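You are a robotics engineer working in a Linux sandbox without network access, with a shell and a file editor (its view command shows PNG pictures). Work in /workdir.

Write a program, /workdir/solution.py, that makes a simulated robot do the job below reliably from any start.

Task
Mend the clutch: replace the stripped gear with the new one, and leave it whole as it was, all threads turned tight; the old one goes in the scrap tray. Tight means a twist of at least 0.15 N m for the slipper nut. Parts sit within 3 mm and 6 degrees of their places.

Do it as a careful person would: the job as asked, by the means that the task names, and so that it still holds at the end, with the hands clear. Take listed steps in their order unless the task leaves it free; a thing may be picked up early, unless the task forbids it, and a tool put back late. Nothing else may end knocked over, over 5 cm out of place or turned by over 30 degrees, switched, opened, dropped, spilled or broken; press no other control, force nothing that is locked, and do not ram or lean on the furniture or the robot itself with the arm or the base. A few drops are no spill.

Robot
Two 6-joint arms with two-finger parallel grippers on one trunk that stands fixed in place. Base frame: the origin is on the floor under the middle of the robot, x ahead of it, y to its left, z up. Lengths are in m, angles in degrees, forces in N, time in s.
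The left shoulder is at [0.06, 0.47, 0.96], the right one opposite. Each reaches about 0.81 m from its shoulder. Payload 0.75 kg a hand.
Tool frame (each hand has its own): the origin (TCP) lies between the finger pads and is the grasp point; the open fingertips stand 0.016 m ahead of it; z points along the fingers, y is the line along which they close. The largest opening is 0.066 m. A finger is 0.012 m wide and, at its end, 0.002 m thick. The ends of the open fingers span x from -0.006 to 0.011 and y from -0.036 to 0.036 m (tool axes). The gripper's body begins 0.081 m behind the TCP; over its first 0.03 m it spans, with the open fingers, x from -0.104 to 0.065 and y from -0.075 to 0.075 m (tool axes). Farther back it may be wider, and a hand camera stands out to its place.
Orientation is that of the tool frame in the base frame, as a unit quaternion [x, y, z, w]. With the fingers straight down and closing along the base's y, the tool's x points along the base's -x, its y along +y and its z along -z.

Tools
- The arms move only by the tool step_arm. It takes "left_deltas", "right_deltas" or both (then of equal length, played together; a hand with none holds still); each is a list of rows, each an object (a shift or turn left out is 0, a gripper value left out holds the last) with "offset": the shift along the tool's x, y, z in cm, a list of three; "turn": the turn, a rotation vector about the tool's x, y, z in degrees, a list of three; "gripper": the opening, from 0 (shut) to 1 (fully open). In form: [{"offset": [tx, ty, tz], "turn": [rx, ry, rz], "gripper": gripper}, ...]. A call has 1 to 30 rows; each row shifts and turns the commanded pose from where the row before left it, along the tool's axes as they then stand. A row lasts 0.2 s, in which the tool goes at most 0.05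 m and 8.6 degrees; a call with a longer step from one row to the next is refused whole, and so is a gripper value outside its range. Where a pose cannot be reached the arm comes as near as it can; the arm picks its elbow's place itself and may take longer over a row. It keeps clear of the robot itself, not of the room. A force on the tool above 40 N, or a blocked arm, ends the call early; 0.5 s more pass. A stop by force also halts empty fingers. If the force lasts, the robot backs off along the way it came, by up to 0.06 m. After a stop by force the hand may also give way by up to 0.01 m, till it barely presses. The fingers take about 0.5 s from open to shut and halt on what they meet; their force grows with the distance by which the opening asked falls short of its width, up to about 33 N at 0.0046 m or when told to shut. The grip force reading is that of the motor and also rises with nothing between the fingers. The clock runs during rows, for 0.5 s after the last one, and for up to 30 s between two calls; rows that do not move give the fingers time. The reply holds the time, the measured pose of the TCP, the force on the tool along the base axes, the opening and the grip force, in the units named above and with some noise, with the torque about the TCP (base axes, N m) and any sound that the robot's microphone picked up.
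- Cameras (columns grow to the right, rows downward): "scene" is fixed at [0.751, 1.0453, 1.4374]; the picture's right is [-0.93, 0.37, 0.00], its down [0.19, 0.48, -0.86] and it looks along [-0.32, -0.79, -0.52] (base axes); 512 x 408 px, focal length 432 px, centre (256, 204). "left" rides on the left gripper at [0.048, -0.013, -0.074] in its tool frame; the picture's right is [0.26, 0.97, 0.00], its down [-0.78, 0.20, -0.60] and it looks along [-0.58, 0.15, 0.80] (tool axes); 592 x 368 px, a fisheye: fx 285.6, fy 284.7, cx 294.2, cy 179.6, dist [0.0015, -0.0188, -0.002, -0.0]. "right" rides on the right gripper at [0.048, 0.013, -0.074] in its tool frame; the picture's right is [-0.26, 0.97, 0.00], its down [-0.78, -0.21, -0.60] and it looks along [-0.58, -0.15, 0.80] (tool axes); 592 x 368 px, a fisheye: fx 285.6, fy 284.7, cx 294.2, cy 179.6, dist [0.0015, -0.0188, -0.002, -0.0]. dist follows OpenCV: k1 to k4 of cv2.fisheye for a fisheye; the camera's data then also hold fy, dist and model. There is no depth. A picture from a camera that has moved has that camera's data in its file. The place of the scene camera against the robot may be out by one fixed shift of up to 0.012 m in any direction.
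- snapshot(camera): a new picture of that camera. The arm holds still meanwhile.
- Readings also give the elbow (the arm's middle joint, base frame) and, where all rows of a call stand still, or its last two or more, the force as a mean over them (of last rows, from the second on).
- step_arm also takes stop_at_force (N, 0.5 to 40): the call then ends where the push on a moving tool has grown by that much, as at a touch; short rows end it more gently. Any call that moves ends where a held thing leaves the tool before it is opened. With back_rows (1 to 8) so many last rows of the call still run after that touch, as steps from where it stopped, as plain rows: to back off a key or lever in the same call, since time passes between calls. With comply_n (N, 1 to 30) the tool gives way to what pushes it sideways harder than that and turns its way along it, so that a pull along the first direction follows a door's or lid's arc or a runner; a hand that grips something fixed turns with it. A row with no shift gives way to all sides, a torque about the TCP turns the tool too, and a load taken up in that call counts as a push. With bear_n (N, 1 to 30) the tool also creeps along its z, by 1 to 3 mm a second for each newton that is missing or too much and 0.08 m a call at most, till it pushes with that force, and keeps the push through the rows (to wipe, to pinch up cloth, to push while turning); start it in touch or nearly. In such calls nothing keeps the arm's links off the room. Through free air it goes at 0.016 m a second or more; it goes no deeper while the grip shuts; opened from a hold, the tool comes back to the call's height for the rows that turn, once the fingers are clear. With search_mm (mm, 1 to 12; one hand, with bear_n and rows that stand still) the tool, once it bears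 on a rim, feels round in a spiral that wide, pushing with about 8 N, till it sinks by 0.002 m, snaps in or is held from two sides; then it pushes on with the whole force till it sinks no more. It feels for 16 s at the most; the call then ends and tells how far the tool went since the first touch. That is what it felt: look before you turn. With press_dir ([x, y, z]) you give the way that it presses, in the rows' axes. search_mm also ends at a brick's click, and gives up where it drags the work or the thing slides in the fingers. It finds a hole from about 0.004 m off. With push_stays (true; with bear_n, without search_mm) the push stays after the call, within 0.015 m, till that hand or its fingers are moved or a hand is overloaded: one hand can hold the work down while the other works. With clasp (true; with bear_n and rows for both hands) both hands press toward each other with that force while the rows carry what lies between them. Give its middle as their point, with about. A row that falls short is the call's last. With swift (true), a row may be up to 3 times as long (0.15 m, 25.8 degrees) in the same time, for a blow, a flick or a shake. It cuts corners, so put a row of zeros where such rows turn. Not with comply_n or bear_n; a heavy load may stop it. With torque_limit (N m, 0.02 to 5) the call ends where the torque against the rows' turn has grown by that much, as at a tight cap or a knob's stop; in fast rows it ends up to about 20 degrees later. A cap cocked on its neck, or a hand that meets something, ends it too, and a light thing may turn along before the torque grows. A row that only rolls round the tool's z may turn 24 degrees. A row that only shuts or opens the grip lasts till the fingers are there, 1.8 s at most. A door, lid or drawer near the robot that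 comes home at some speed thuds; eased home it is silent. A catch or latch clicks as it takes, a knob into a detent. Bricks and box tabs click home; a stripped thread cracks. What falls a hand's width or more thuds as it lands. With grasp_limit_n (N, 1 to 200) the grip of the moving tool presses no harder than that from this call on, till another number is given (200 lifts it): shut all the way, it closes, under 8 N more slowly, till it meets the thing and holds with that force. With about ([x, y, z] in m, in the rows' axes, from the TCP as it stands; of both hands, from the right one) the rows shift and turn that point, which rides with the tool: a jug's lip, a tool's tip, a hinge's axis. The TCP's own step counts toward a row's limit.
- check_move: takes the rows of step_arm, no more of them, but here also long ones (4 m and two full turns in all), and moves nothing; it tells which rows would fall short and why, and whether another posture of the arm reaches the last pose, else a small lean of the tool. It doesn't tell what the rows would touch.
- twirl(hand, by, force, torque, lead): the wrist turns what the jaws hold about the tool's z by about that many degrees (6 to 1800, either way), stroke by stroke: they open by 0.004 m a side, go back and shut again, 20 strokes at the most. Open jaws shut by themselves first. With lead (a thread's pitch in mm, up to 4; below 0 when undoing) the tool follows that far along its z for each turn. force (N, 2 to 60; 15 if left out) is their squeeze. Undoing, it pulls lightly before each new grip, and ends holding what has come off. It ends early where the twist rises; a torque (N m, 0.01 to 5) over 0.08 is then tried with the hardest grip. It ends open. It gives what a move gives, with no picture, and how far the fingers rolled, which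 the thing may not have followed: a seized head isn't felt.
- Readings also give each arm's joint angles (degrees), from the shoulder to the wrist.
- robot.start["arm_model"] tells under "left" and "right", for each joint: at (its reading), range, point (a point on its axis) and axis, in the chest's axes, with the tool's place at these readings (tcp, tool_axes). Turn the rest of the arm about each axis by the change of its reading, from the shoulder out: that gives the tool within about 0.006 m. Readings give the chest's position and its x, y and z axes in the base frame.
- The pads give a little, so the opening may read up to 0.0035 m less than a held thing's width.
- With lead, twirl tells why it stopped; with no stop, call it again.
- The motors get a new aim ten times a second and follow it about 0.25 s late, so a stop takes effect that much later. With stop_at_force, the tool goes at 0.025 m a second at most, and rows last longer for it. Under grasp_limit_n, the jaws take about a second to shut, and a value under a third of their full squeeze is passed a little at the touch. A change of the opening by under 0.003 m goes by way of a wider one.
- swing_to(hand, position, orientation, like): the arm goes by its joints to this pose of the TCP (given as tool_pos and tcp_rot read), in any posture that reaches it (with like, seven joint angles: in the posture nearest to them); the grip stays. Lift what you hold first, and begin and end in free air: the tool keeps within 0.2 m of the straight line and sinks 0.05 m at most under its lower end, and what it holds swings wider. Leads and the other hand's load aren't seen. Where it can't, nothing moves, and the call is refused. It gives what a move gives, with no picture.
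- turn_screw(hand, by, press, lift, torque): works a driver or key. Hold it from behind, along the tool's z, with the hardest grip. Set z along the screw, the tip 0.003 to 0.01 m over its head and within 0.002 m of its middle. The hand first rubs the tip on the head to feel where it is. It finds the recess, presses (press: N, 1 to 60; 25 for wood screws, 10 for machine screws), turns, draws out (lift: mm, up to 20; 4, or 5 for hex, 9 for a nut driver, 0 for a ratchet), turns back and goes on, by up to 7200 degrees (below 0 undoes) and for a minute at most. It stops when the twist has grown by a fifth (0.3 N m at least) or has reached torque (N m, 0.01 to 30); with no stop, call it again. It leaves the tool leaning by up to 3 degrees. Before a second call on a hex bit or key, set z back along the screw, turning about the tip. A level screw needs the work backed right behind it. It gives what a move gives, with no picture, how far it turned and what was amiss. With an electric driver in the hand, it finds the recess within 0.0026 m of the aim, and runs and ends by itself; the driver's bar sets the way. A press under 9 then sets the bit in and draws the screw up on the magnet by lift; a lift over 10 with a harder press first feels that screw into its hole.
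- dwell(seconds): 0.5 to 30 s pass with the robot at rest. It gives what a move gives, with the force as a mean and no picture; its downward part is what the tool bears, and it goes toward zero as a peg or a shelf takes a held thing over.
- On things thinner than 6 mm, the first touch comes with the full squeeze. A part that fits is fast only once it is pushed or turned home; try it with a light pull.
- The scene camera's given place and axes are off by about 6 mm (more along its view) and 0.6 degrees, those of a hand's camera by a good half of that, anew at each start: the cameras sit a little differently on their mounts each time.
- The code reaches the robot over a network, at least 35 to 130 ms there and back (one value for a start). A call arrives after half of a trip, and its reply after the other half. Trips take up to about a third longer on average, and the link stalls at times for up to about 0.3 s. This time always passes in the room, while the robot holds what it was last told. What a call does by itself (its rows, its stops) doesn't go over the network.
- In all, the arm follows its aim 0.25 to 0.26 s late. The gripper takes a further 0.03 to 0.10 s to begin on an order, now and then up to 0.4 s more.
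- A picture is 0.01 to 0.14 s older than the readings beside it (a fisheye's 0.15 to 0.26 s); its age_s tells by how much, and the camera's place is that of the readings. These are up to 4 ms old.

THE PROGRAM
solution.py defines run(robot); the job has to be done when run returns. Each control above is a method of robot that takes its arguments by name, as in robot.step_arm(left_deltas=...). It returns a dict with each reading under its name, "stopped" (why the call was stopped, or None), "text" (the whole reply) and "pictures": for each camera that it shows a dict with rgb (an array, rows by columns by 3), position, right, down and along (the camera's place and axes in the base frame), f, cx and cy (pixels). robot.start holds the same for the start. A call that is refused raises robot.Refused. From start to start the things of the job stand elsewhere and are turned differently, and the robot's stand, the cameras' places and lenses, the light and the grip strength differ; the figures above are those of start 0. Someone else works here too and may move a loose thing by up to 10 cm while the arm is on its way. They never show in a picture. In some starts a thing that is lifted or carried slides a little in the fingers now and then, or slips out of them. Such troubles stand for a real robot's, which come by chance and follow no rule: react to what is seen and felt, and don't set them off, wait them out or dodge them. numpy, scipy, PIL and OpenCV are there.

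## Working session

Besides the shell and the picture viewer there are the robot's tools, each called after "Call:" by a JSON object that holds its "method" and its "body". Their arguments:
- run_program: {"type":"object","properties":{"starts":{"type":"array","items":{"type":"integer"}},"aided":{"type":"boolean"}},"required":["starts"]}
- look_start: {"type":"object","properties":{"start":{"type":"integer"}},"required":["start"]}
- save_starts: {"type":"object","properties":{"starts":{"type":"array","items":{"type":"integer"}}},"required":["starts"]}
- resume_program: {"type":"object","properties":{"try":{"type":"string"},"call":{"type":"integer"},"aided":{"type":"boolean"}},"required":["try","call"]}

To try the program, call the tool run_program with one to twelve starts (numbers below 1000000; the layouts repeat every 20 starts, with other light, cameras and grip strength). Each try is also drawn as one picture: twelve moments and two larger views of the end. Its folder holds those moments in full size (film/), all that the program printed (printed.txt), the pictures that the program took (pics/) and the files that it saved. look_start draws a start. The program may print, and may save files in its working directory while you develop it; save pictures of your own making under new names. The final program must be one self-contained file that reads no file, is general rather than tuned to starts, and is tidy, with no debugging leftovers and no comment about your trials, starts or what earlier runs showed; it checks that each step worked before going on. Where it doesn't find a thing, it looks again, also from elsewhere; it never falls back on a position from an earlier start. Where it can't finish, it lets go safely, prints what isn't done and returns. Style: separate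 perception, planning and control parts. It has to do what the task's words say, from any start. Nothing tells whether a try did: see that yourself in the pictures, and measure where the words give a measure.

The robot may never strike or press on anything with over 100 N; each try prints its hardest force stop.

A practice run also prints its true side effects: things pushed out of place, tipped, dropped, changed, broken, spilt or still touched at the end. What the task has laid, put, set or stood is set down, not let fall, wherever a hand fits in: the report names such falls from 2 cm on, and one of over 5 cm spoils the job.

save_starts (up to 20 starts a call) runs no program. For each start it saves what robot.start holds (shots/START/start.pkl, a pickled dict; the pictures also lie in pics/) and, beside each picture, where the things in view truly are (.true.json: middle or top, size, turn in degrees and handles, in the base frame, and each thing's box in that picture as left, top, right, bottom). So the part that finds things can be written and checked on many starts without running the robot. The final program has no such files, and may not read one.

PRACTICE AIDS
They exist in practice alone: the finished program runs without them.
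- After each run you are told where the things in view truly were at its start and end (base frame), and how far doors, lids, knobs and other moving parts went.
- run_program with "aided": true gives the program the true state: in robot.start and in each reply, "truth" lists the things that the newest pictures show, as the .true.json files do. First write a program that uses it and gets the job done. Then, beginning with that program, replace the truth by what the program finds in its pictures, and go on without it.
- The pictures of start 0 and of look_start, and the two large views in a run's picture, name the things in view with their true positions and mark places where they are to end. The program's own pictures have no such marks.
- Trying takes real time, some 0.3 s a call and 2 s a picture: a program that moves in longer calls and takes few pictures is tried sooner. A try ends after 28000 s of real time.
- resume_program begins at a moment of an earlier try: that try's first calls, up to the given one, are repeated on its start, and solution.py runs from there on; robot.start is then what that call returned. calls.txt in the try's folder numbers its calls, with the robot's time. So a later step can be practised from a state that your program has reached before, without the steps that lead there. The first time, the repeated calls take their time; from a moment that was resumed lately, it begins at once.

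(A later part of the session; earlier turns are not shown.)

View /tmp/m.png

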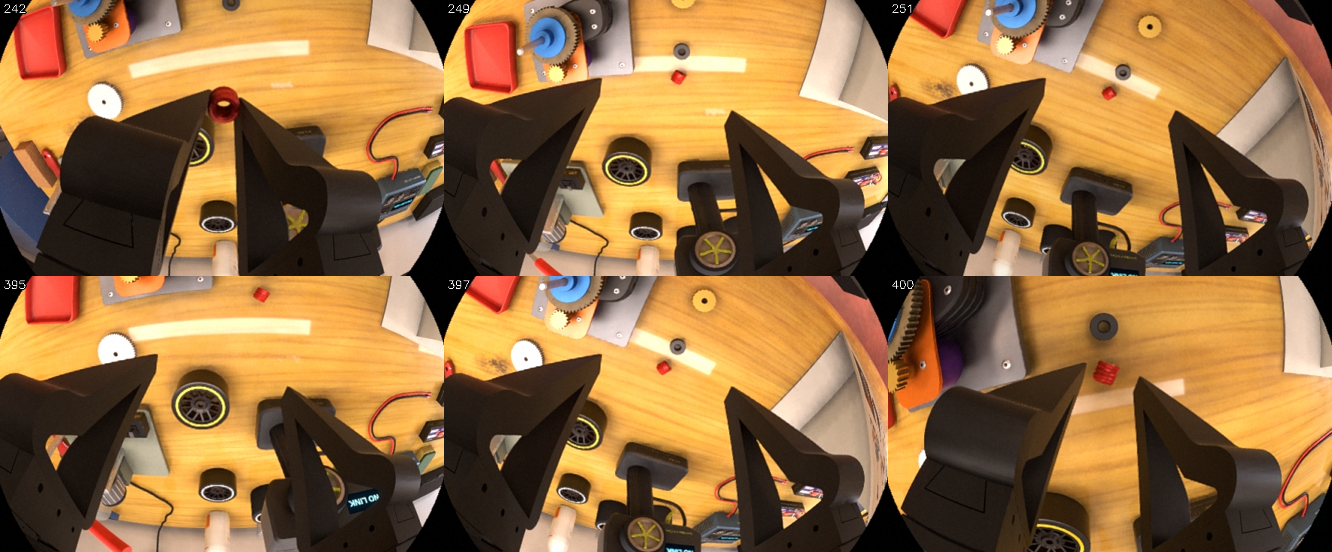

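```bash
cd /workdir && cat src/b_model.py src/c_perception.py
```

```text
# ======================================================================
# What the things look like
# ======================================================================

USUAL_BENCH_HEIGHT = 850.0      # where the search begins; the true height is measured


@dataclass(frozen=True)
class Part:
    """A round part of the clutch; its frame lies in the middle of its underside."""
    name: str
    colour: str
    discs: tuple        # (radius, bottom, top) of each cylinder, from below
    bore: float         # radius
    seat: float         # height of the underside when the clutch is whole
    teeth: float = 0.0  # how far teeth or knurls stand out of the mean radius
    topples: tuple = (90,)  # tilts at which it may come to rest after a fall

    @property
    def radius(self):
        return self.discs[0][0]

    @property
    def height(self):
        return self.discs[-1][2]

    @property
    def width(self):
        return 2 * self.radius

    @property
    def grip_height(self):
        """Parts are held low, so that the shaft's tip steers them without tilting them."""
        return 0.3 * (self.discs[0][2] - 1.5)

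    def rims(self, margin=0.0):
        return np.vstack([circle(radius + margin, z) for radius, *ends in self.discs for z in ends])

    def stance(self, pose):
        """The same attitude, but with the origin on the ground that the part would rest on, below its middle."""
        middle = carry(pose, (0, 0, self.discs[0][2] / 2))
        return shift(*middle[:2], carry(pose, self.rims())[:, 2].min()) @ attitude(pose)

    def pose(self, stance):
        return shift(*(stance - self.stance(stance))[:3, 3]) @ stance


OLD_GEAR = Part("stripped gear", "tan", ((26.3, 0, 8),), 3.2, 61.0, 0.9, (17,))
NEW_GEAR = Part("new gear", "white", ((26.3, 0, 8),), 3.2, 61.0, 0.9, (17,))
PLATE = Part("pressure plate", "blue", ((17.6, 0, 3), (8.0, 3, 12)), 3.3, 69.0, 0.0, (25, 137, 180))
SPRING = Part("spring", "red", ((7.0, 0, 14),), 4.5, 81.0)
RETAINER = Part("spring retainer", "black", ((8.6, 0, 8),), 4.0, 95.0)
NUT = Part("slipper nut", "brass", ((12.3, 0, 10),), 3.2, 103.0, 0.5)
CLAMPING_PARTS = (PLATE, SPRING, RETAINER, NUT)

TRAY_HALF, TRAY_RIM, TRAY_FLOOR = 50.0, 20.0, 4.0
TRAY_CORNERS = carry(turn(z=45), circle(TRAY_HALF * np.sqrt(2), TRAY_RIM, 4))

# Gearbox frame: origin on the bench under the shaft, x toward the pinion.
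SHAFT_TOP, SHAFT_RADIUS = 113.0, 3.0
BASE_CORNERS = np.array([(-42, -62, 12), (62, -62, 12), (62, 62, 12), (-42, 62, 12)], float)
BASE_COLOUR = np.array([1.0, 0.9, 0.86])    # its shares of red, green and blue in the usual light
SCREWS = np.array([(-30, -50, 15.3), (50, -50, 15.3), (50, 50, 15.3), (-30, 50, 15.3),
                   (-14, 36, 49.3), (0, 36, 49.3), (35, -12.5, 52.2), (35, 12.5, 52.2)])
MOTOR_PLATE = (circle(17, 50) + (35, 0, 0))[np.arange(-7, 8)]
HOUSING = np.vstack([line((-24, 28, z), (10, 28, z), 6) for z in (30, 46)])
GEARBOX_DISCS = np.array([      # x, y, z and radius of level discs that fill its bulk
    (0, 0, 47, 22), (18, 0, 49, 24), (32, 0, 49, 24), (44, -12, 49, 13), (44, 12, 49, 13), (35, 0, 30, 16),
    (35, 0, 69, 10), (35, 0, 61, 10), (-6, 22, 46, 24), (-6, 22, 28, 24), (0, 0, 28, 20), (0, 0, 61, 18)], float)

# Tool frame, with y counted outward from a finger's inner face.
WIDEST = 66.0
FINGERTIP = np.array([3.0, 0.0, 16.0])
FINGER_OUTLINE = np.array([(13.15, 13.3, -10), (7.95, 2.25, 15.8), (7.95, 0, 15.8),
                           (-1.75, 0, 16), (-14.65, 3.5, -20)])
FINGER_ROOT = np.array([(19, 27, -40), (24, 38, -62), (-27, 7, -55), (-34, 30, -75), (0, 30, -75)], float)
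HAND_BODY = np.vstack([line((x, -half, z), (x, half, z), half // 8 + 1) for x, half, z in (
    (68, 30, -74), (50, 30, -70), (35, 75, -81), (0, 75, -81), (-35, 75, -81), (-75, 30, -100), (-115, 30, -100))])
WRIST = circle(50, -210, 8)


# ======================================================================
# Perception
# ======================================================================

Marks = namedtuple("Marks", "points pixels normals noise")
Marks.__doc__ = "Model points, each seen on a line through a pixel, with that line's normal."
Fit = namedtuple("Fit", "view pose doubt support")
Fit.__doc__ = "A pose fitted in a view, its covariance and the share of marks that bear it out."

SURE, CERTAIN = 0.68, 0.88      # support from which a fit is believed, and from which it is beyond doubt
UNCALIBRATED_SPREAD = (30, 30, 25, 5, 5, 15)
STANDING_SPREAD = (10, 10, 0.7, 0.1, 0.1, 10)
TRACKING_SPREAD = (1, 1, 0.5, 0.1, 0.1, 2)
LYING_SPREAD = (5, 5, 0.1, 0.1, 0.1, 0.1)


def joined(groups):
    return Marks(*(np.concatenate(column) for column in zip(*groups)))


def ramp(values, low, high):
    return np.clip((values - low) / (high - low), 0, 1)


class View:
    """A picture of a hand camera, with the arm's posture when it was taken."""

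    def __init__(self, picture, linkage, joints, opening):
        self.raw = np.asarray(picture["rgb"], np.float32)
        self.focal = np.array([picture["f"], picture["fy"]])
        self.centre = np.array([picture["cx"], picture["cy"]])
        self.lens = np.append(np.asarray(picture["dist"], float)[::-1], 1.0)
        self.linkage, self.joints, self.opening = linkage, joints, opening
        self.held = None    # the fit of the part in the fingers
        self.develop()

    def develop(self):
        """Work out the colours, and where the camera stood, by the arm's present calibration."""
        self.rgb = np.minimum(self.raw * np.float32(self.linkage.gains), 255)
        self.grey = self.rgb.mean(axis=2)
        self.hsv = cv2.split(cv2.cvtColor(cv2.blur(self.rgb, (3, 3)), cv2.COLOR_RGB2HSV))
        self.colours = {}
        self.slopes = np.gradient(16 * np.sqrt(cv2.GaussianBlur(self.rgb, (0, 0), 0.7) + 8), axis=(1, 0))
        self.tool = self.linkage.tool(self.joints)
        self.eye = self.tool @ self.linkage.mount
        self.open = np.zeros(self.grey.shape, np.float32)
        cv2.circle(self.open, np.int32(self.centre), int(self.focal[0]), 1.0, -1)
        self.open = cv2.erode(self.open, np.ones((5, 5)), borderValue=0)
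        for side in (-1, 1):
            self.hide(carry(self.tool, self.finger(np.vstack([FINGER_OUTLINE, FINGER_ROOT]), side)))

    def hide(self, corners):
        """Leave out what lies behind a convex body."""
        chords = line(corners[:, None], corners[None], 6).reshape(-1, 3)
        hull = cv2.convexHull(np.int32(np.round(self.project(chords))))
        cv2.fillConvexPoly(self.open, hull, 0.0)
        cv2.polylines(self.open, [hull], True, 0.0, 4)

    def finger(self, points, side):
        return (points + (0, self.opening / 2, 0)) * (1, side, 1)

    def project(self, points):
        rays = (np.asarray(points, float) - self.eye[:3, 3]) @ self.eye[:3, :3]
        across = np.maximum(length(rays[..., :2]), 1e-9)
        angle = np.minimum(np.arctan2(across, rays[..., 2]), 1.5)
        scale = angle * np.polyval(self.lens, angle ** 2) / across
        return rays[..., :2] * scale[..., None] * self.focal + self.centre

    @staticmethod
    def pick(image, pixels, method=cv2.INTER_LINEAR):
        """Values of an image at any array of pixels."""
        flat = np.float32(pixels).reshape(-1, 2)
        rows = np.resize(flat, (len(flat) // 512 + 1, 512, 2))
        values = cv2.remap(image, rows, None, method).reshape(-1, *image.shape[2:])
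        return values[:len(flat)].reshape(pixels.shape[:-1] + image.shape[2:])

    def at(self, image, points):
        return self.pick(image, self.project(points))

    def sees(self, points, pose=np.eye(4), discs=()):
        """Which points of a frame are in the picture, behind no finger and none of its level discs."""
        seen = self.at(self.open, carry(pose, points)) > 0.5
        sight = carry(inverse(pose), self.eye[:3, 3]) - points
        for x, y, z, radius in discs:
            share = (z - points[..., 2]) / sight[..., 2]
            crossing = points[..., :2] + sight[..., :2] * share[..., None]
            seen &= (share < 0.002) | (length(crossing - (x, y)) > radius)
        return seen

    def likeness(self, colour):
        """How well each pixel matches a named colour, from 0 to 1."""
        if colour in self.colours:
            return self.colours[colour]
        hue, tint, light = self.hsv
        glare = ramp(self.rgb[..., 1], 160, 250)
        lighting = np.maximum(cv2.blur(self.grey, (81, 81)) / 140, 1)

        def near(middle, width):
            return ramp(np.abs(wrapped(hue - middle)), width + 6, width)

        def wood_tint():
            return np.clip(np.percentile(tint, 85), 0.7, 0.8)

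        rules = {
            "wood": lambda: near(45, 15) * ramp(tint + 0.3 * glare, 0.47, 0.57) * ramp(light, 70, 100),
            "grey": lambda: ramp((1 - tint) / (1 - wood_tint()), 1.9, 2.3),
            "orange": lambda: near(22, 8) * ramp(tint, 0.3, 0.45) * ramp(light, 90, 130),
            "red": lambda: near(0, 12) * ramp(tint, 0.35, 0.5) * ramp(light, 30, 50),
            "blue": lambda: near(212, 25) * ramp(tint, 0.15, 0.3),
            "white": lambda: ramp(tint, 0.42, 0.32) * ramp(light, 100, 140),
            "black": lambda: ramp(light / lighting * (0.6 + tint), 125, 90),
            "tan": lambda: near(34, 14) * ramp(tint, 0.66, 0.56) * ramp(tint, 0.12, 0.22) * ramp(light, 55, 80),
            "brass": lambda: np.maximum(near(45, 21) * ramp(tint, 0.15, 0.3) * ramp(light, 50, 80),
                                        ramp(self.rgb[..., :2].min(axis=2), 190, 210)),
        }
        self.colours[colour] = np.float32(rules[colour]())
        return self.colours[colour]


def part_discs(part, pose, margin=0.0):
    """The end faces of a part's cylinders as (x, y, z, radius)."""
    return [(*carry(pose, (0, 0, z)), radius + margin) for radius, *ends in part.discs for z in ends]


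def seek_edges(view, image, pose, points, tangents, reach, least, noise):
    """Find, across each model edge, where the image falls most steeply going outward.

    Tangents run anticlockwise as the camera sees them.  In a colour image any change counts.
    """
    pixels = view.project(carry(pose, points))
    along = unit(view.project(carry(pose, points + 0.1 * unit(tangents))) - pixels)
    normals = along[:, ::-1] * (-1, 1)
    steps = np.arange(-reach - 1, reach + 1.1, 0.5)
    probes = pixels[:, None] + normals[:, None] * steps[:, None]
    profile = sum(view.pick(image, probes + aside * along[:, None], cv2.INTER_CUBIC)
                  for aside in (-1, 0, 1)) / 3
    fall = profile[:, :-2] - profile[:, 2:]
    fall = length(fall) if fall.ndim == 3 else fall
    rows, best = np.arange(len(points)), 1 + fall[:, 1:-1].argmax(axis=1)
    before, peak, after = (fall[rows, best + k] for k in (-1, 0, 1))
    found = (peak > least) & (peak >= np.maximum(before, after))
    offset = steps[best + 1] + 0.25 * (after - before) / np.maximum(2 * peak - before - after, 1e-6)
    pixels = pixels + normals * offset[:, None]
    return Marks(points[found], pixels[found], normals[found], np.full(found.sum(), noise))


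def seek_screws(view, pose, screws, reach):
    """Find the dark sockets of bright screw heads, within `reach` mm of where they belong."""
    groups = [Marks(np.zeros((0, 3)), np.zeros((0, 2)), np.zeros((0, 2)), np.zeros(0))]
    for screw in screws:
        spots = screw + grid(reach, 0.125)
        socket = view.pick(view.grey, view.project(carry(pose, spots)), cv2.INTER_CUBIC)
        head = view.at(view.grey, carry(pose, spots[:, :, None] + circle(1.9, count=12)))
        score = cv2.GaussianBlur(np.sort(head)[..., :8].mean(axis=2) - socket, (0, 0), 2.5)
        best = np.unravel_index(score.argmax(), score.shape)
        if score[best] > 3 and 0 < min(best) and max(best) < len(score) - 1:
            pixel = view.project(carry(pose, spots[best]))
            noise = 0.2 + 2.0 / score[best]
            groups.append(Marks(np.array([screw] * 2), np.array([pixel] * 2), np.eye(2), np.full(2, noise)))
    return joined(groups)


def misses(view, pose, marks):
    return np.sum((view.project(carry(pose, marks.points)) - marks.pixels) * marks.normals, axis=1)


def fit_pose(view, marks, pose, expected, spread):
    """Robustly fit a pose to marks; `spread` tells how far it may lie from the expected one."""
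    pull = np.diag(1.0 / np.asarray(spread, float))
    for leniency in (8, 4, 2, 2, 2):
        miss = misses(view, pose, marks)
        slopes = np.stack([misses(view, pose @ twist(0.01 * axis), marks) - miss for axis in np.eye(6)], 1)
        weights = 1 / np.hypot(marks.noise, miss / leniency)
        system = np.vstack([100 * slopes * weights[:, None], pull])
        errors = np.concatenate([miss * weights, pull @ untwist(inverse(expected) @ pose)])
        pose = pose @ twist(np.linalg.lstsq(system, -errors, rcond=None)[0])
    return pose, np.linalg.inv(system.T @ system)


def hits(view, pose, marks):
    return np.sum(np.abs(misses(view, pose, marks)) < 1.0)


def polygon_edges(corners, count, closed=True):
    """Points and tangents along the sides of a polygon, short of its corners."""
    sides = list(zip(corners, np.roll(corners, -1, axis=0)))[:None if closed else -1]
    points = np.vstack([line(first, last, count + 2)[1:-1] for first, last in sides])
    return points, np.repeat([last - first for first, last in sides], count, axis=0)


def peaks(score, count, apart):
    """Indices of the highest maxima of a map that lie `apart` cells from each other."""
    score = np.array(score, np.float32)
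    for _ in range(count):
        row, column = np.unravel_index(score.argmax(), score.shape)
        yield row, column
        cv2.circle(score, (int(column), int(row)), int(apart), -1e9, -1)


def fit_fingers(view):
    """Fit the tool frame, shifted to the camera's place, to the outline of the two dark fingers."""
    outlines = [polygon_edges(view.finger(FINGER_OUTLINE, side)[::side], 12, closed=False) for side in (-1, 1)]
    points, tangents = (np.vstack(column) for column in zip(*outlines))
    long, camera = length(tangents) > 5, view.linkage.given_mount[:3, 3]
    points, tangents = points[long] - camera, tangents[long]
    expected = pose = view.tool @ shift(*camera)
    dark = ramp(view.grey, 75, 35)
    for image, reach, least in ((dark, 24, 0.2), (dark, 12, 0.2), (dark, 5, 0.2), (-view.grey, 2.5, 15)):
        marks = seek_edges(view, image, pose, points, tangents, reach, least, 0.5)
        pose, doubt = fit_pose(view, marks, pose, expected, (8, 8, 8, 1, 1, 1))
    return Fit(view, pose, doubt, hits(view, pose, marks) / len(points))


def fit_gearbox(view, expected, spread, stack, hiding=(), reaches=(6, 3), screws_needed=2):
    """Refine the gearbox's pose from its base outline, its screws and the parts on its shaft."""
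    pose = expected
    points, tangents = polygon_edges(BASE_CORNERS, 20)
    paleness = view.rgb[..., 2] / (view.rgb[..., 0] + 20)
    discs = [*GEARBOX_DISCS, *hiding]
    for part in stack:
        discs += part_discs(part, shift(z=part.seat), 1.0)
    for reach in (*reaches, None):
        seen = view.sees(points, pose, discs)
        if reach:
            groups = [seek_edges(view, paleness, pose, points[seen], tangents[seen], reach, 0.04, 1.0)]
        else:
            groups = [seek_edges(view, view.rgb, pose, points[seen], tangents[seen], 1.5, 8, 0.7),
                      seek_screws(view, pose, SCREWS[view.sees(SCREWS, pose, discs)], 2.0)]
        if PLATE in stack:
            rim = circle(PLATE.radius, PLATE.seat + PLATE.discs[0][2])
            rim = rim[view.sees(rim, pose, discs)]
            blue = view.rgb[..., 2] - view.rgb[..., 0]
            groups.append(seek_edges(view, blue, pose, rim, np.cross((0, 0, 1), rim), reach or 2, 10, 1.5))
        if NUT in stack and not reach:
            bore = circle(NUT.bore, SHAFT_TOP, 12)
            bore = bore[view.sees(bore, pose)]
            groups.append(seek_edges(view, -view.grey, pose, bore, np.cross((0, 0, 1), bore), 2.5, 8, 0.5))
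        pose, doubt = fit_pose(view, joined(groups), pose, expected, spread)
    screws = hits(view, pose, groups[1]) / 2
    support = hits(view, pose, groups[0]) / max(seen.sum(), 20 - 3 * screws_needed)
    return Fit(view, pose, doubt, support * (screws >= screws_needed))


def find_rectangles(view, colour, half, height, step):
    """The best places for a coloured rectangle on the wood, each with a score of at most 1."""
    spots = grid(440, step, height) + (*view.eye[:2, 3], 0)
    seen = np.float32(view.sees(spots) & (length(spots[..., :2] - view.eye[:2, 3]) < 440))
    within = (view.at(view.likeness(colour), spots) - 0.5) * seen
    around = (view.at(view.likeness("wood"), spots) * seen - 2 * within - 0.5 * seen) / 3
    yaws, scores = np.arange(0, 180, 6), []
    for yaw in yaws:
        outside = (np.abs(carry(turn(z=-yaw), grid(100, step))[..., :2]) - half).max(axis=2)
        inner, outer = np.float32(np.abs(outside + 8) < 8), np.float32(np.abs(outside - 8) < 8)
        scores.append(cv2.filter2D(within, -1, inner / inner.sum()) + cv2.filter2D(around, -1, outer / outer.sum()))
    best, turned = np.max(scores, axis=0), yaws[np.argmax(scores, axis=0)]
    return [(shift(*spots[cell]) @ turn(z=turned[cell]), best[cell]) for cell in peaks(best, 5, 70 / step)]


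def find_tray(view):
    """Pose of the red scrap tray, if the picture shows enough of its outline."""
    pose = guess = levelled(find_rectangles(view, "red", TRAY_HALF, TRAY_RIM / 2, 4.0)[0][0])
    rim, tangents = polygon_edges(TRAY_CORNERS, 12)
    redness = ramp(view.rgb[..., 1] / (view.rgb[..., 0] + 10), 0.8, 0.4)
    for image, reach, least in ((view.likeness("red"), 14, 0.15), (view.likeness("red"), 6, 0.15), (redness, 3, 0.08)):
        facing = np.cross(tangents, carry(inverse(pose), view.eye[:3, 3]) - rim)[:, 2:] < 0
        points = np.where(facing, rim * (0.95, 0.95, 0), rim)
        seen = view.sees(points, pose)
        marks = seek_edges(view, image, pose, points[seen], tangents[seen], reach, least, 1.0)
        pose, doubt = fit_pose(view, marks, pose, guess, (15, 15, 0.1, 0.1, 0.1, 10))
    support = np.sum(np.abs(misses(view, pose, marks)) < 2.0) / max(seen.sum(), 18)
    return pose if support > SURE and np.trace(doubt[:2, :2]) < 1 else None


def find_gearbox(view, stack, spread, like=None):
    """Search a picture for the gearbox by its outline and colours, near the pose `like`; a pose or None."""
    middle, half = BASE_CORNERS.mean(axis=0), np.ptp(BASE_CORNERS, axis=0)[:2] / 2
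    border = polygon_edges(BASE_CORNERS, 10)[0]
    tests = [("grey", 0.88 * border + 0.12 * middle, 0.0), ("wood", 1.4 * border - 0.4 * middle, 0.0),
             ("black", HOUSING, 0.1), ("orange", MOTOR_PLATE, 0.4)]
    tests += [(part.colour, circle(0.8 * part.radius, part.seat + part.discs[0][2]), 0.0)
              for part in (NEW_GEAR, PLATE) if part in stack]
    best, best_score = None, 0.48 if like is None else 0.3
    for rectangle, _ in find_rectangles(view, "grey", half, middle[2], 4.0):
        for yaw in range(0, 360, 90):
            guess = rectangle @ turn(z=yaw) @ shift(*-middle)
            if like is not None and (np.abs(untwist(inverse(like) @ guess)) > [130] * 3 + [45] * 3).any():
                continue
            fit = fit_gearbox(view, guess, spread, stack, reaches=(12, 6, 3), screws_needed=0)
            shares = [least + (1 - least) * view.at(view.likeness(colour), carry(fit.pose, points)).mean()
                      for colour, points, least in tests]
            score = fit.support * np.prod(shares) ** (1 / len(shares))
            if fit.support > 0.65 and tilt(fit.pose) < 10 and score > best_score:
                best, best_score = fit.pose, score
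    return best


def part_outline(view, part, pose):
    """Points and tangents of the edges that a part shows to the camera: its rims, and its bore."""
    eye = carry(inverse(pose), view.eye[:3, 3])
    aside = unit(np.cross((0, 0, 1), eye))
    points, tangents = [], []
    for radius, bottom, top in part.discs:
        for z, in_sight in ((bottom, eye[2] < bottom), (top, eye[2] > top)):
            rim = circle(radius, z, 20 + 2 * int(radius))
            rim = rim[in_sight | (rim[:, :2] @ eye[:2] > radius ** 2)]
            points.append(rim)
            tangents.append(np.cross((0, 0, 1), rim))
        for side in (-radius * aside, radius * aside):
            points.append(line(side + (0, 0, bottom), side + (0, 0, top), 2 + (top - bottom) // 2)[1:-1])
            tangents.append(np.tile((0, 0, 1), (len(points[-1]), 1)))
    bore = circle(part.bore, part.height if eye[2] > part.height / 2 else 0, 20)
    edges = [(np.vstack(points), np.vstack(tangents)), (bore, np.cross((0, 0, 1), bore))]
    discs = part_discs(part, np.eye(4), -0.3)
    return [(points[seen], tangents[seen]) for points, tangents in edges
            for seen in [view.sees(points, pose, discs)]]


def part_surface(view, part, pose):
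    """Points on those faces of a part that look toward the camera."""
    eye = carry(inverse(pose), view.eye[:3, 3])
    edge_on = abs(unit(eye)[2]) < 0.4
    points = []
    for radius, bottom, top in part.discs:
        wall = np.vstack([circle(radius - 1, z) for z in np.linspace(bottom, top, 5 if edge_on else 3)[1:-1]])
        points.append(wall[wall[:, :2] @ eye[:2] > 0.5 * radius * length(eye[:2])])
        points += [circle(part.bore + share * (radius - part.bore), top if eye[2] > top else bottom, 12)
                   for share in (0.4, 0.7) if not edge_on]
    points = np.vstack(points)
    return points[view.sees(points, pose)]


def part_evidence(view, part, pose, moves):
    """Colour, rim and bore evidence, each from 0 to 1, for a part shifted by each of the moves."""
    surface = carry(pose, part_surface(view, part, pose))
    scores = [view.at(view.likeness(part.colour), surface + moves[:, None]).sum(axis=1) / max(len(surface), 15)]
    for (points, tangents), usual in zip(part_outline(view, part, pose), (25, 15)):
        along = unit(view.project(carry(pose, points + 0.1 * unit(tangents))) - view.project(carry(pose, points)))
        pixels = view.project(carry(pose, points) + moves[:, None])
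        du, dv = (view.pick(slope, pixels) for slope in view.slopes)
        across = length(dv * along[:, :1] - du * along[:, 1:])
        scores.append((across ** 2 / (across ** 2 + 6.0 ** 2)).sum(axis=1) / max(len(points), usual))
    return np.stack(scores, axis=1)


def fit_part(view, part, expected, spread, slack):
    """Fit a part that lies within `slack` mm, as the camera sees it, of where it is expected."""
    moves = grid(slack, 0.5).reshape(-1, 3)
    pose = shift(*moves[part_evidence(view, part, expected, moves).sum(axis=1).argmax()]) @ expected
    scale = view.focal[0] / length(view.eye[:3, 3] - pose[:3, 3])
    for _ in range(3):
        rims, bore = part_outline(view, part, pose)
        rough = part.teeth * scale
        marks = joined([seek_edges(view, view.rgb, pose, *rims, 2 + round(rough), 5, 0.8 + rough),
                        seek_edges(view, view.rgb, pose, *bore, 2, 5, 0.6)])
        pose, doubt = fit_pose(view, marks, pose, expected, spread)
    evidence = part_evidence(view, part, pose, np.zeros((1, 3)))[0]
    return Fit(view, pose, doubt, np.prod(evidence) ** (1 / 3))


def clutter(view, part):
    """What must not lie all round a part: anything dark, or more of its colour where that is not the bench's."""
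    colours = ["black"] + [part.colour] * (part.colour in ("red", "blue"))
    return np.max([view.likeness(colour) for colour in colours], axis=0)


def stands_alone(view, part, pose):
    """The share of the ground round a part that is free of clutter."""
    middle = carry(pose, (0, 0, part.height / 2))
    ring = np.vstack([circle(part.radius + gap, -part.height / 2) + middle for gap in (5, 9)])
    ring = ring[view.sees(ring, discs=part_discs(part, pose, 3.0))]
    return np.sum(1 - view.at(clutter(view, part), ring)) / max(len(ring), 28 if part.radius < 15 else 14)


def part_candidates(view, part, around, radius, hiding):
    """Places within a radius where the picture has a patch of the part's size and colour."""
    step = 1.5
    spots = grid(radius + 40, step, 0.75 * part.discs[0][2]) + (*around, 0)
    seen = np.float32(view.sees(spots, discs=hiding))
    distance = length(grid(part.radius + 12, step))

    def mean_within(values, inner, outer):
        ring = np.float32((distance >= inner) & (distance <= outer))
        return cv2.filter2D(values, -1, ring / ring.sum())

    score = mean_within(view.at(view.likeness(part.colour), spots) * seen, part.bore, part.radius)
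    if part.colour in ("brass", "tan"):
        grey = view.at(view.grey, spots)
        face, hole = mean_within(grey, part.bore + 1, 8), mean_within(grey, 0, part.bore - 1)
        score *= (face - hole) / (face + 20)
    crowding = mean_within(view.at(clutter(view, part), spots) * seen, part.radius + 6, part.radius + 12)
    score *= ramp(crowding, 0.5, 0)
    score *= (mean_within(seen, 0, part.radius + 3) > 0.75) * (length(spots[..., :2] - around) < radius)
    return [spots[cell][:2] for cell in peaks(score, 3, (part.radius + 10) / step) if score[cell] > 0.06]


def fit_toppled(view, part, spot, tips):
    """Fit a part that lies near a spot, tilted by one of the given angles."""
    moves, best = grid(8, 1.0).reshape(-1, 3), Fit(view, None, None, 0.0)
    for tip in tips:
        for yaw in range(0, 360, 12):
            pose = part.pose(shift(*spot) @ turn(z=yaw) @ turn(y=tip))
            weights = np.array([1, 2, abs(unit(view.eye[:3, 3] - spot) @ pose[:3, 2])])
            support = np.prod(part_evidence(view, part, pose, moves) ** (weights / weights.sum()), axis=1)
            if support.max() > best.support:
                best = Fit(view, shift(*moves[support.argmax()]) @ pose, None, support.max())
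    return best


def find_part(view, part, around, radius, floor, hiding, fallen):
    """Stances, the likeliest first, of a part within a radius of a point; `floor` gives the height there."""
    fits = []
    for spot in part_candidates(view, part, around, radius, hiding):
        spot = np.append(spot, floor(spot))
        fit = fit_part(view, part, shift(*spot), LYING_SPREAD, 5 + spot[2] / 2)
        if fallen and fit.support < CERTAIN:
            shows_bore = part_evidence(view, part, fit.pose, np.zeros((1, 3)))[0, 2] > 0.95
            toppled = fit_toppled(view, part, spot, [tip for tip in part.topples if tip != 90 or not shows_bore])
            fit = toppled if toppled.support > fit.support + 0.05 else fit
        if fit.support > SURE and stands_alone(view, part, fit.pose) > (0.75 if fit.support < CERTAIN else 0.5):
            fits.append(fit)
    return [part.stance(fit.pose) for fit in sorted(fits, key=lambda fit: -fit.support)]


def fit_on_shaft(view, part, seat):
    """Fit a part that rests on its seat on the shaft; the nut may stand anywhere on its thread."""
    play = 0.1 + (part.bore - SHAFT_RADIUS) / 2
    rises, between = ((0, 3, 6), 1.5) if part == NUT else ((0,), 0.2)
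    fits = [fit_part(view, part, shift(*seat) @ shift(z=rise), (play, play, between, 0.5, 0.5, 0.1), 1)
            for rise in rises]
    return max(fits, key=lambda fit: fit.support)


def fit_held(view, part, in_hand):
    """Fit the part in the fingers, which was taken at a pose in the tool frame."""
    return fit_part(view, part, view.tool @ in_hand, (2, 0.3, 0.3, 0.5, 1.0, 0.1), 3)


def colour_gains(gearbox_fits):
    """The gains that take a camera's colour cast off the gearbox's grey base."""
    points = 0.88 * polygon_edges(BASE_CORNERS, 10)[0] + 0.12 * BASE_CORNERS.mean(axis=0)
    colours = np.vstack([fit.view.at(fit.view.raw, carry(fit.pose, points))
                         [fit.view.sees(points, fit.pose, GEARBOX_DISCS)] for fit in gearbox_fits]) + 1
    gains = BASE_COLOUR * np.median(colours[:, :1] / colours, axis=0)
    return gains / gains.min()


def calibrate(linkage, gearbox_fits, finger_fits):
    """Find the joint offsets and the camera mount with which all views of an arm agree.

    Also returns the gearbox's pose and, for each view of it, how far it disagrees.
    """
    floor = np.diag([0.1, 0.1, 0.1, 0.05, 0.05, 0.05]) ** 2

    def condensed(fit):
        return inverse(fit.pose) @ fit.view.eye, np.linalg.cholesky(np.linalg.inv(fit.doubt + floor)).T

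    boxes = [(fit.view.joints, *condensed(fit)) for fit in gearbox_fits]
    fingers = [condensed(fit) for fit in finger_fits]
    guess, given = gearbox_fits[0].pose, linkage.given_mount
    level = levelled(guess)
    spread = np.array([1, 1, 1, 4, 4, 4] + [4, 4, 4, 0.7, 0.7, 0.7] + [50, 50, 50, 0.7, 0.7, 20])

    def errors(values):
        mount, box = given @ twist(values[6:12]), level @ twist(values[12:])
        rows = [weight @ untwist(seen @ inverse(linkage.base @ linkage.chain(joints + values[:6])[0] @ mount) @ box)
                for joints, seen, weight in boxes]
        rows += [weight @ untwist(seen @ inverse(mount) @ shift(*given[:3, 3])) / np.sqrt(len(fingers))
                 for seen, weight in fingers]
        return np.concatenate(rows + [values / spread])

    result = least_squares(errors, np.zeros(18), method="lm")
    result = least_squares(errors, result.x, loss="soft_l1", f_scale=2.0, max_nfev=10)
    disagreement = length(result.fun[:6 * len(boxes)].reshape(-1, 6))
    return result.x[:6], given @ twist(result.x[6:12]), level @ twist(result.x[12:]), disagreement
```

```bash
cd /workdir && cat src/f_task.py
```

```text
# ======================================================================
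# The job
# ======================================================================

STROKE = 316.0          # the turn of the wrist between two grips on the nut
MOST_STROKES = 16
SPARE_STROKES = 2       # so many strokes end beyond the thread before the nut is lifted
THREAD_PITCH = 1.0
THREAD_LENGTH = 5.8     # how far the nut rises till it is free
TIGHT = 0.25            # N m beyond the wrist's own friction; the job asks for 0.15
TRIES = 4
LOOKOUTS = ((360, 59, 30), (420, 66, 30), (280, 40, 20), (440, 45, 30))     # reach, swing, yaw
CALIBRATION_VIEWS = (   # distance, spin, lean, slant
    (220, 0, 10, 0), (200, -50, 0, 12), (190, -110, 0, 0), (200, 0, -12, 0),
    (200, 60, 0, -12), (190, 130, 0, 0), (230, 90, 15, 0), (230, -80, 15, 0), (190, 30, 0, 0))


def resting_height(part):
    """Where a part's underside comes to rest when it is merely slid on the shaft."""
    return part.seat + THREAD_LENGTH * (part == NUT)


class Mechanic:
    """Takes the clutch apart and rebuilds it, checking each step by sight or touch."""

    def __init__(self, robot):
        self.arms = {side: Arm(robot, side) for side in ("left", "right")}
        self.arm = self.worker = self.arms["left"]
        self.lookouts = cycle(LOOKOUTS)
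        self.bench = None
        self.strays = set()     # parts that went missing, and may lie any way up
        self.hold = None        # how the held part was taken
        self.in_hand = None     # its pose in the tool frame

    # ---------------------------------------------------------- getting one's bearings

    def spot_gearbox(self):
        """Look over the bench with either hand till the gearbox shows."""
        for reach, swing, yaw in islice(self.lookouts, len(LOOKOUTS)):
            for arm in self.arms.values():
                shoulder = -arm.linkage.outward(np.zeros(2))
                inward = -np.sign(shoulder[1])
                self.take_turn(arm)
                arm.travel(shift(*shoulder, LOOKOUT_HEIGHT) @ turn(z=inward * swing) @ shift(x=reach)
                           @ downward(inward * (yaw - swing)), WIDEST)
                gearbox = find_gearbox(arm.view(), [OLD_GEAR, *CLAMPING_PARTS], UNCALIBRATED_SPREAD)
                if gearbox is not None:
                    return gearbox
        raise Mishap("the gearbox is nowhere to be seen")

    def take_turn(self, arm):
        """Send the other arm to rest, so that this one has the bench to itself."""
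        for other in self.arms.values():
            if other is not arm:
                other.rest()
        self.arm = arm

    def calibrate(self, arm, gearbox, stack):
        """View the gearbox from several sides, and correct the arm so that it stands at the given pose."""
        boxes, fingers, target = [], [], carry(gearbox, (10, 0, 45))
        for count, (distance, *angles) in enumerate(CALIBRATION_VIEWS):
            arm.travel(viewpoint(arm.linkage, target, distance, *angles), WIDEST)
            view = arm.view()
            fingers += [fit for fit in [fit_fingers(view)] if fit.support > 0.8]
            found = find_gearbox(view, stack, UNCALIBRATED_SPREAD, like=gearbox)
            if found is not None:
                fit = fit_gearbox(view, found, 3 * np.array(UNCALIBRATED_SPREAD), stack, reaches=(3,))
                if fit.support > SURE:
                    boxes.append(fit)
                    target = carry(fit.pose, (10, 0, 45))
            if len(boxes) >= 6 and fingers or count > 0 and not boxes:
                break
        while len(boxes) >= 3 and fingers:
            offsets, mount, seen, disagreement = calibrate(arm.linkage, boxes, fingers)
            if disagreement.max() < 10:
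                gearbox = levelled(seen) if arm is self.worker else gearbox
                arm.linkage.correct(offsets, mount, gearbox @ inverse(seen), colour_gains(boxes))
                for fit in boxes:
                    fit.view.develop()
                return gearbox, [fit.view for fit in boxes]
            boxes.pop(disagreement.argmax())
        raise Mishap(f"the {arm.side} camera's views of the gearbox do not agree")

    def survey(self):
        for arm in self.arms.values():
            arm.rise(LOOKOUT_HEIGHT)
        gearbox = self.spot_gearbox()
        self.worker, helper = sorted(self.arms.values(), key=lambda arm: length(arm.linkage.outward(gearbox[:, 3])))
        self.take_turn(self.worker)
        gearbox, views = self.calibrate(self.worker, gearbox, [OLD_GEAR, *CLAMPING_PARTS])
        bench = self.bench = Bench(gearbox, self.worker.linkage, helper.linkage)
        for view in views:
            self.take_stock(view)
        self.search(lambda view: bench.tray is not None, bench.shaft(), "the scrap tray", least=3)
        self.locate(NEW_GEAR, bench.loose.get(NEW_GEAR, gearbox)[:3, 3])

    def use(self, linkage):
        """Give the work to an arm, calibrating it first if need be."""
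        arm = self.arms[linkage.side]
        self.take_turn(arm)
        if not linkage.calibrated:
            self.calibrate(arm, self.bench.gearbox, self.bench.stack)
        return arm

    # ---------------------------------------------------------- keeping track

    def look(self):
        """Take a view; a held part is measured in it, and then left out of it."""
        view, part = self.arm.view(), self.arm.held
        if part:
            fit = fit_held(view, part, self.in_hand)
            view.held = fit
            view.hide(carry(fit.pose, part.rims(2.0)))
        return view

    def take_stock(self, view):
        """Bring the places of the tray and of the loose parts up to date."""
        bench = self.bench
        tray = find_tray(view)
        if tray is not None and bench.behind_edge(tray[:3, 3]):
            bench.tray = tray
        for part in (OLD_GEAR, NEW_GEAR, *CLAMPING_PARTS):
            if part in bench.loose:
                self.sight(view, part, bench.loose[part], 12)
            elif part not in bench.stack and part != self.arm.held:
                self.sight(view, part, view.eye, 280)
        bench.map_wood(view)

    def sight(self, view, part, near, radius):
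        """Look for a loose part within a radius of a pose; True if it is seen."""
        bench = self.bench
        for stance in find_part(view, part, near[:2, 3], radius, bench.floor, bench.blinds(), part in self.strays):
            if bench.is_vacant(part, stance[:3, 3]):
                bench.loose[part] = stance
                return True
        return False

    def search(self, found, around, name, least=1):
        """Look at a place, then all round it, till a view shows what is sought."""
        arm = self.arm
        outward = bearing(arm.linkage.outward(around))
        ring = [(0, 0), (150, -30), (130, 110), (150, 40), (250, -30), (120, -110), (120, 180), (250, 10)]
        for count, (radius, angle) in enumerate(ring, 1):
            target = carry(shift(*around[:2]) @ turn(z=outward + angle), (radius, 0, 0))
            arm.travel(self.bench.lookout(arm.linkage, target, np.clip(angle, -50, 50)), None if arm.held else WIDEST)
            view = self.look()
            self.take_stock(view)
            if count >= least and found(view):
                return
        self.bench.mistaken.clear()
        raise Mishap(f"{name} is nowhere to be seen")

    def confirm(self, part):
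        """Look at a loose part from where the hand is; True if it is about where it was."""
        bench = self.bench
        if not self.sight(self.look(), part, bench.loose[part], 25):
            bench.mistaken.append((part, bench.loose.pop(part)[:3, 3]))
        return part in bench.loose

    def locate(self, part, around):
        """Search for a loose part, and believe a find only when it shows from above as well."""
        def found(_):
            if part not in bench.loose:
                return False
            first = bench.loose[part][:3, 3]
            self.arm.travel(bench.lookout(self.arm.linkage, first, 25))
            return self.confirm(part) and length(bench.loose[part][:3, 3] - first) < 10

        bench = self.bench
        self.search(found, around, f"the {part.name}")

    def recover(self, part):
        """Find a part that has left its place or the hand: on the shaft, or round about the hand."""
        around = self.arm.tool[:3, 3]
        may_be_on_shaft = part in self.strays or length((around - self.bench.shaft())[:2]) < 30
        if not (may_be_on_shaft and self.check_on_shaft(part, WIDEST)):
            self.strays.add(part)
            self.locate(part, around)

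    def track_gearbox(self, view):
        """Measure the gearbox anew; True if it still stands about where it stood."""
        bench = self.bench
        stack = [part for part in bench.stack if part != NUT]
        hiding = part_discs(NUT, shift(z=NUT.seat + 3), 3.0) if NUT in bench.stack else ()
        fit = fit_gearbox(view, levelled(bench.gearbox), TRACKING_SPREAD, stack, hiding)
        if fit.support > SURE:
            bench.gearbox = fit.pose
        return fit.support > SURE

    def refind_gearbox(self):
        def found(view):
            gearbox = find_gearbox(view, bench.stack, STANDING_SPREAD, like=bench.gearbox)
            if gearbox is not None:
                bench.gearbox = gearbox
            return gearbox is not None

        bench = self.bench
        self.search(found, bench.shaft(), "the gearbox")

    def over_shaft(self, opening=None):
        """Bring the working hand over the shaft, measure the gearbox and return the view."""
        arm = self.use(self.worker.linkage)
        for back, height in ((10, 16), (25, 25), (0, 40)):
            arm.travel(self.bench.above_shaft(height) @ shift(x=back), opening)
            view = self.look()
            if self.track_gearbox(view):
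                return view
            self.refind_gearbox()
        raise Mishap("the gearbox cannot be measured from above")

    def sight_on_shaft(self, view, part):
        """Note whether a part tops the stack; returns how far above its seat it seems to be."""
        bench, seat = self.bench, self.bench.shaft(part.seat)
        fit = fit_on_shaft(view, part, seat)
        bench.stack = [other for other in bench.stack if other != part]
        if fit.support > SURE:
            bench.stack.append(part)
        return fit.pose[2, 3] - seat[2]

    def check_on_shaft(self, part, opening=None):
        """Look down on the shaft; True if the part is on it."""
        self.sight_on_shaft(self.over_shaft(opening), part)
        return part in self.bench.stack

    # ---------------------------------------------------------- taking and putting

    def seize(self, part, hold, tool, pose):
        """Close on a part that has a pose, and note how it lies in the hand."""
        arm = self.arm
        arm.settle(tool, 0.6, min(0.3 * part.discs[0][2], 1.2))
        arm.grip(part)
        self.hold, self.in_hand = hold, inverse(arm.tool) @ pose
        self.in_hand[1, 3] = 0

    def take_from_shaft(self, part, goal):
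        bench = self.bench
        if part == NUT:
            self.unscrew()
        if not self.check_on_shaft(part, jaw_opening(part)):
            raise Mishap(f"the {part.name} is not seen on the shaft")
        arm, hold, place = self.arm, bench.next_leg(part, goal).hold, bench.shaft(resting_height(part))
        tool = bench.grasp(part, place, hold) if hold.lean else grasp_pose(part, place, bench.shaft_yaw())
        clear = shift(z=SHAFT_TOP + 12 - place[2]) @ tool
        arm.move(clear)
        arm.move(shift(z=part.discs[0][2]) @ tool, 8.0)
        self.seize(part, hold, tool, shift(*place) @ turn(z=heading(tool) + 180))
        if not arm.lift(clear):
            arm.feel(tool, beyond=0.0)
            raise Mishap(f"the {part.name} does not slide off the shaft")
        bench.stack.remove(part)

    def take_from_bench(self, part, goal):
        """Pick up a loose part, with a last look from close by."""
        bench = self.bench
        for _ in range(TRIES):
            hold, planned, _ = bench.pick(part, goal)
            arm = self.use(hold.linkage)
            arm.travel(shift(z=HOVER) @ planned, jaw_opening(part))
            if not self.confirm(part):
                self.locate(part, planned[:3, 3])
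                continue
            again, tool, pose = bench.pick(part, goal)
            if again.linkage is arm.linkage and length((tool - planned)[:3, 3]) < 8:
                break
        else:
            raise Mishap(f"the {part.name} is not found in one place twice")
        if length(arm.error(tool)[3:]) > 5:
            arm.travel(shift(z=HOVER) @ tool)
        arm.move(shift(z=carry(pose, part.rims())[:, 2].max() - bench.loose[part][2, 3] + 2) @ tool, 8.0)
        arm.settle(shift(z=4) @ tool, 1.0)
        level = arm.feel(shift(z=-part.grip_height) @ tool)
        if abs(level) > 5:
            raise Mishap(f"the fingers touched {level:.0f} mm from the height of the bench")
        self.seize(part, again, shift(z=level) @ tool, shift(z=level) @ pose)
        del bench.loose[part]
        arm.glide(shift(z=HOVER) @ tool, 8.0)

    def set_down(self, part, goal):
        """Set the held part down on the bench or in the tray, after a look at the spot."""
        arm, bench = self.arm, self.bench
        for _ in range(TRIES):
            tray, spot = bench.tray, bench.next_leg(part, goal, self.hold).place
            for_tray, tool = bench.in_tray(spot), bench.grasp(part, spot, self.hold)
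            bench.tried.append(spot)
            arm.travel(arm.linkage.drawn_in(shift(z=TRAVEL_HEIGHT - tool[2, 3]) @ tool))
            view = self.look()
            self.take_stock(view)
            for other in [] if for_tray else list(bench.loose):
                self.sight(view, other, shift(*spot), other.radius + part.radius + 12)
            if for_tray and bench.tray is tray:
                self.search(lambda view, before=tray: bench.tray is not before, spot, "the scrap tray")
            moved = for_tray * (bench.tray[:2, 3] - spot[:2])
            if length(moved) < 8 if for_tray else bench.leeway(part, spot) > 0:
                break
        else:
            raise Mishap(f"no spot stays free for the {part.name}")
        spot = spot + (*moved, 0)
        tool = shift(*(spot - part.stance(tool @ self.in_hand)[:3, 3])) @ tool
        arm.travel(shift(z=HOVER) @ tool)
        arm.move(shift(z=8) @ tool, 6.0)
        arm.settle(shift(z=6) @ tool, 1.0)
        level = arm.feel(tool, beyond=14.0, aside=1.2)
        if abs(level) > 10:
            raise Mishap(f"the {part.name} touched down {level:.0f} mm from the height expected")
        arm.open(min(jaw_opening(part), part.width + 9))
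        bench.loose[part] = shift(*spot)
        bench.mistaken, bench.tried = [], []
        arm.move(shift(z=HOVER) @ tool, 8.0, pause=2)
        if self.hold.lean == RIGHTING_LEAN:
            arm.travel(bench.lookout(arm.linkage, spot), WIDEST)
        if not self.confirm(part):
            raise Mishap(f"the {part.name} is not seen where it was set down")
        if not is_toppled(bench.loose[part]):
            self.strays.discard(part)

    def put_on_shaft(self, part):
        """Slide the held part down the shaft till it rests on its seat."""
        arm, bench = self.arm, self.bench
        for _ in range(2):
            view = self.over_shaft()
            if view.held.support < 0.55 or tilt(view.held.pose) > 5:
                raise Mishap(f"the {part.name} does not lie in the fingers as it was taken")
            tip = shift(*bench.shaft(SHAFT_TOP)) @ turn(z=heading(view.held.pose)) @ inverse(view.held.pose) @ view.tool
            arm.move(shift(z=5) @ tip, 6.0)
            arm.settle(shift(z=3) @ tip, 0.6)
            entered = arm.feel(shift(z=-4) @ tip, beyond=2.0, step=1.0, aside=0.6) < 2
            if entered and arm.feel(shift(z=resting_height(part) - SHAFT_TOP) @ tip) < 3:
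                break
            arm.lift(shift(z=14) @ tip)
        else:
            raise Mishap(f"the {part.name} stops above its seat")
        arm.open(jaw_opening(part))
        arm.move(shift(z=10) @ tip, 8.0)
        if not self.check_on_shaft(part):
            raise Mishap(f"the {part.name} is not seen on its seat")

    def bring(self, part, goal, all_the_way=True):
        """Take a part to its goal, or to where one hold can finish the way, by way of the bench if need be."""
        bench = self.bench
        if part not in bench.stack and part not in bench.loose:
            self.recover(part)
        for _ in range(2 * TRIES):
            if bench.has(part, goal) or not all_the_way and bench.next_leg(part, goal).place is None:
                return
            if part in bench.stack:
                self.take_from_shaft(part, goal)
            else:
                self.take_from_bench(part, goal)
            if goal == SHAFT and self.hold == bench.upright_hold:
                self.put_on_shaft(part)
            else:
                self.set_down(part, goal)
        raise Mishap(f"the {part.name} does not get {goal}")

    # ---------------------------------------------------------- the nut

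    def wind_up(self, sense):
        """Turn the open hand back for a stroke (sense 1 tightens); returns the nut's height over its seat."""
        arm = self.arm
        arm.open(jaw_opening(NUT))
        spin = wrapped(heading(arm.tool) + 180 - bearing(arm.linkage.outward(self.bench.shaft())))
        arm.roll(spin - sense * STROKE / 2)
        arm.wait(1)
        view = self.look()
        if not self.track_gearbox(view):
            raise Mishap("the gearbox is not seen where it stood")
        height = self.sight_on_shaft(view, NUT)
        if NUT not in self.bench.stack:
            raise Mishap(f"the {NUT.name} is not seen on the shaft")
        return height

    def grip_nut(self, height, force):
        """Grip the nut with the wrist's axis on the shaft's."""
        arm = self.arm
        place = self.bench.shaft(NUT.seat + np.clip(height, 0, THREAD_LENGTH) + 1.5 + FINGERTIP[2])
        tool = shift(*place) @ downward(heading(arm.tool) + 180)
        if arm.tool[2, 3] > tool[2, 3] + NUT.height:
            arm.move(shift(z=NUT.height + 2) @ tool, 8.0)
        arm.settle(tool)
        arm.grip(NUT, force)

    def unscrew(self):
        """Turn the nut to the end of its thread, by the turns made as well as by sight, and well beyond."""
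        self.over_shaft(jaw_opening(NUT))
        risen, spare = 0.0, SPARE_STROKES
        for _ in range(MOST_STROKES):
            height = self.wind_up(-1)
            if spare == 0:
                return
            risen = min(risen, height)
            self.grip_nut(height, FIRM if risen < 1.5 else GENTLE)
            self.arm.roll(-STROKE, -THREAD_PITCH)
            risen += STROKE / 360 * THREAD_PITCH
            spare -= risen > THREAD_LENGTH
        raise Mishap("the nut does not rise off its thread")

    def turn_home(self, idle):
        """Make a stroke in small steps, at most till the nut is tight; returns the twist with which it resists."""
        arm, twists, left = self.arm, [0.0, 0.0], STROKE
        while left > 0 and np.mean(twists[-3:]) < TIGHT:
            step = min(12 if twists[-1] < 0.06 else 3, left)
            arm.roll(step, step / 360 * THREAD_PITCH)
            left -= step
            twists.append(arm.torque - idle)
        return np.mean(twists[-3:])

    def tighten(self):
        self.bring(NUT, SHAFT)
        self.over_shaft(jaw_opening(NUT))
        arm = self.arm
        idle = arm.idle_torque()
        for _ in range(MOST_STROKES):
            height = self.wind_up(1)
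            self.grip_nut(height, FIRM if height < 2 else GENTLE)
            if height >= 2:
                arm.roll(STROKE, 2 * THREAD_PITCH)
            elif (resistance := self.turn_home(idle)) >= TIGHT:
                arm.open(jaw_opening(NUT))
                print(f"The nut is tight: it resists with {resistance:.2f} N m.")
                return
        raise Mishap("the nut does not come tight on its seat")

    # ---------------------------------------------------------- the whole

    def empty_hand(self):
        """Let go of what a failed step has left in the hand, without dropping it."""
        arm, part = self.arm, self.arm.held
        if part:
            arm.wait()
            if part in self.bench.stack or arm.has_lost():
                arm.open(jaw_opening(part))
            else:
                self.set_down(part, BENCH)

    def steps(self):
        yield "find the gearbox, the new gear and the scrap tray", self.survey
        yield "lay the new gear ready", partial(self.bring, NEW_GEAR, SHAFT, all_the_way=False)
        moves = [(part, BENCH) for part in reversed(CLAMPING_PARTS)]
        moves += [(OLD_GEAR, TRAY)] + [(part, SHAFT) for part in (NEW_GEAR, *CLAMPING_PARTS)]
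        for part, goal in moves:
            yield f"put the {part.name} {goal}", partial(self.bring, part, goal)
        yield "tighten the slipper nut", self.tighten

    def attempt(self, step):
        """Carry out a step, anew after each mishap; True if it worked."""
        for _ in range(2 * TRIES):
            try:
                self.empty_hand()
                step()
                return True
            except Mishap as mishap:
                print(f"Setback: {mishap}.")
        return False

    def stand_clear(self):
        """End with both hands empty and away from the work."""
        if not self.attempt(self.arm.rest) and self.arm.held:
            with suppress(Mishap):
                self.arm.let_go()
                self.arm.rest()

    def mend(self):
        steps = list(self.steps())
        while steps and self.attempt(steps[0][1]):
            steps.pop(0)
        self.stand_clear()
        print(f"Not done: {'; '.join(name for name, _ in steps)}." if steps else "The clutch is mended.")


def run(robot):
    Mechanic(robot).mend()
```

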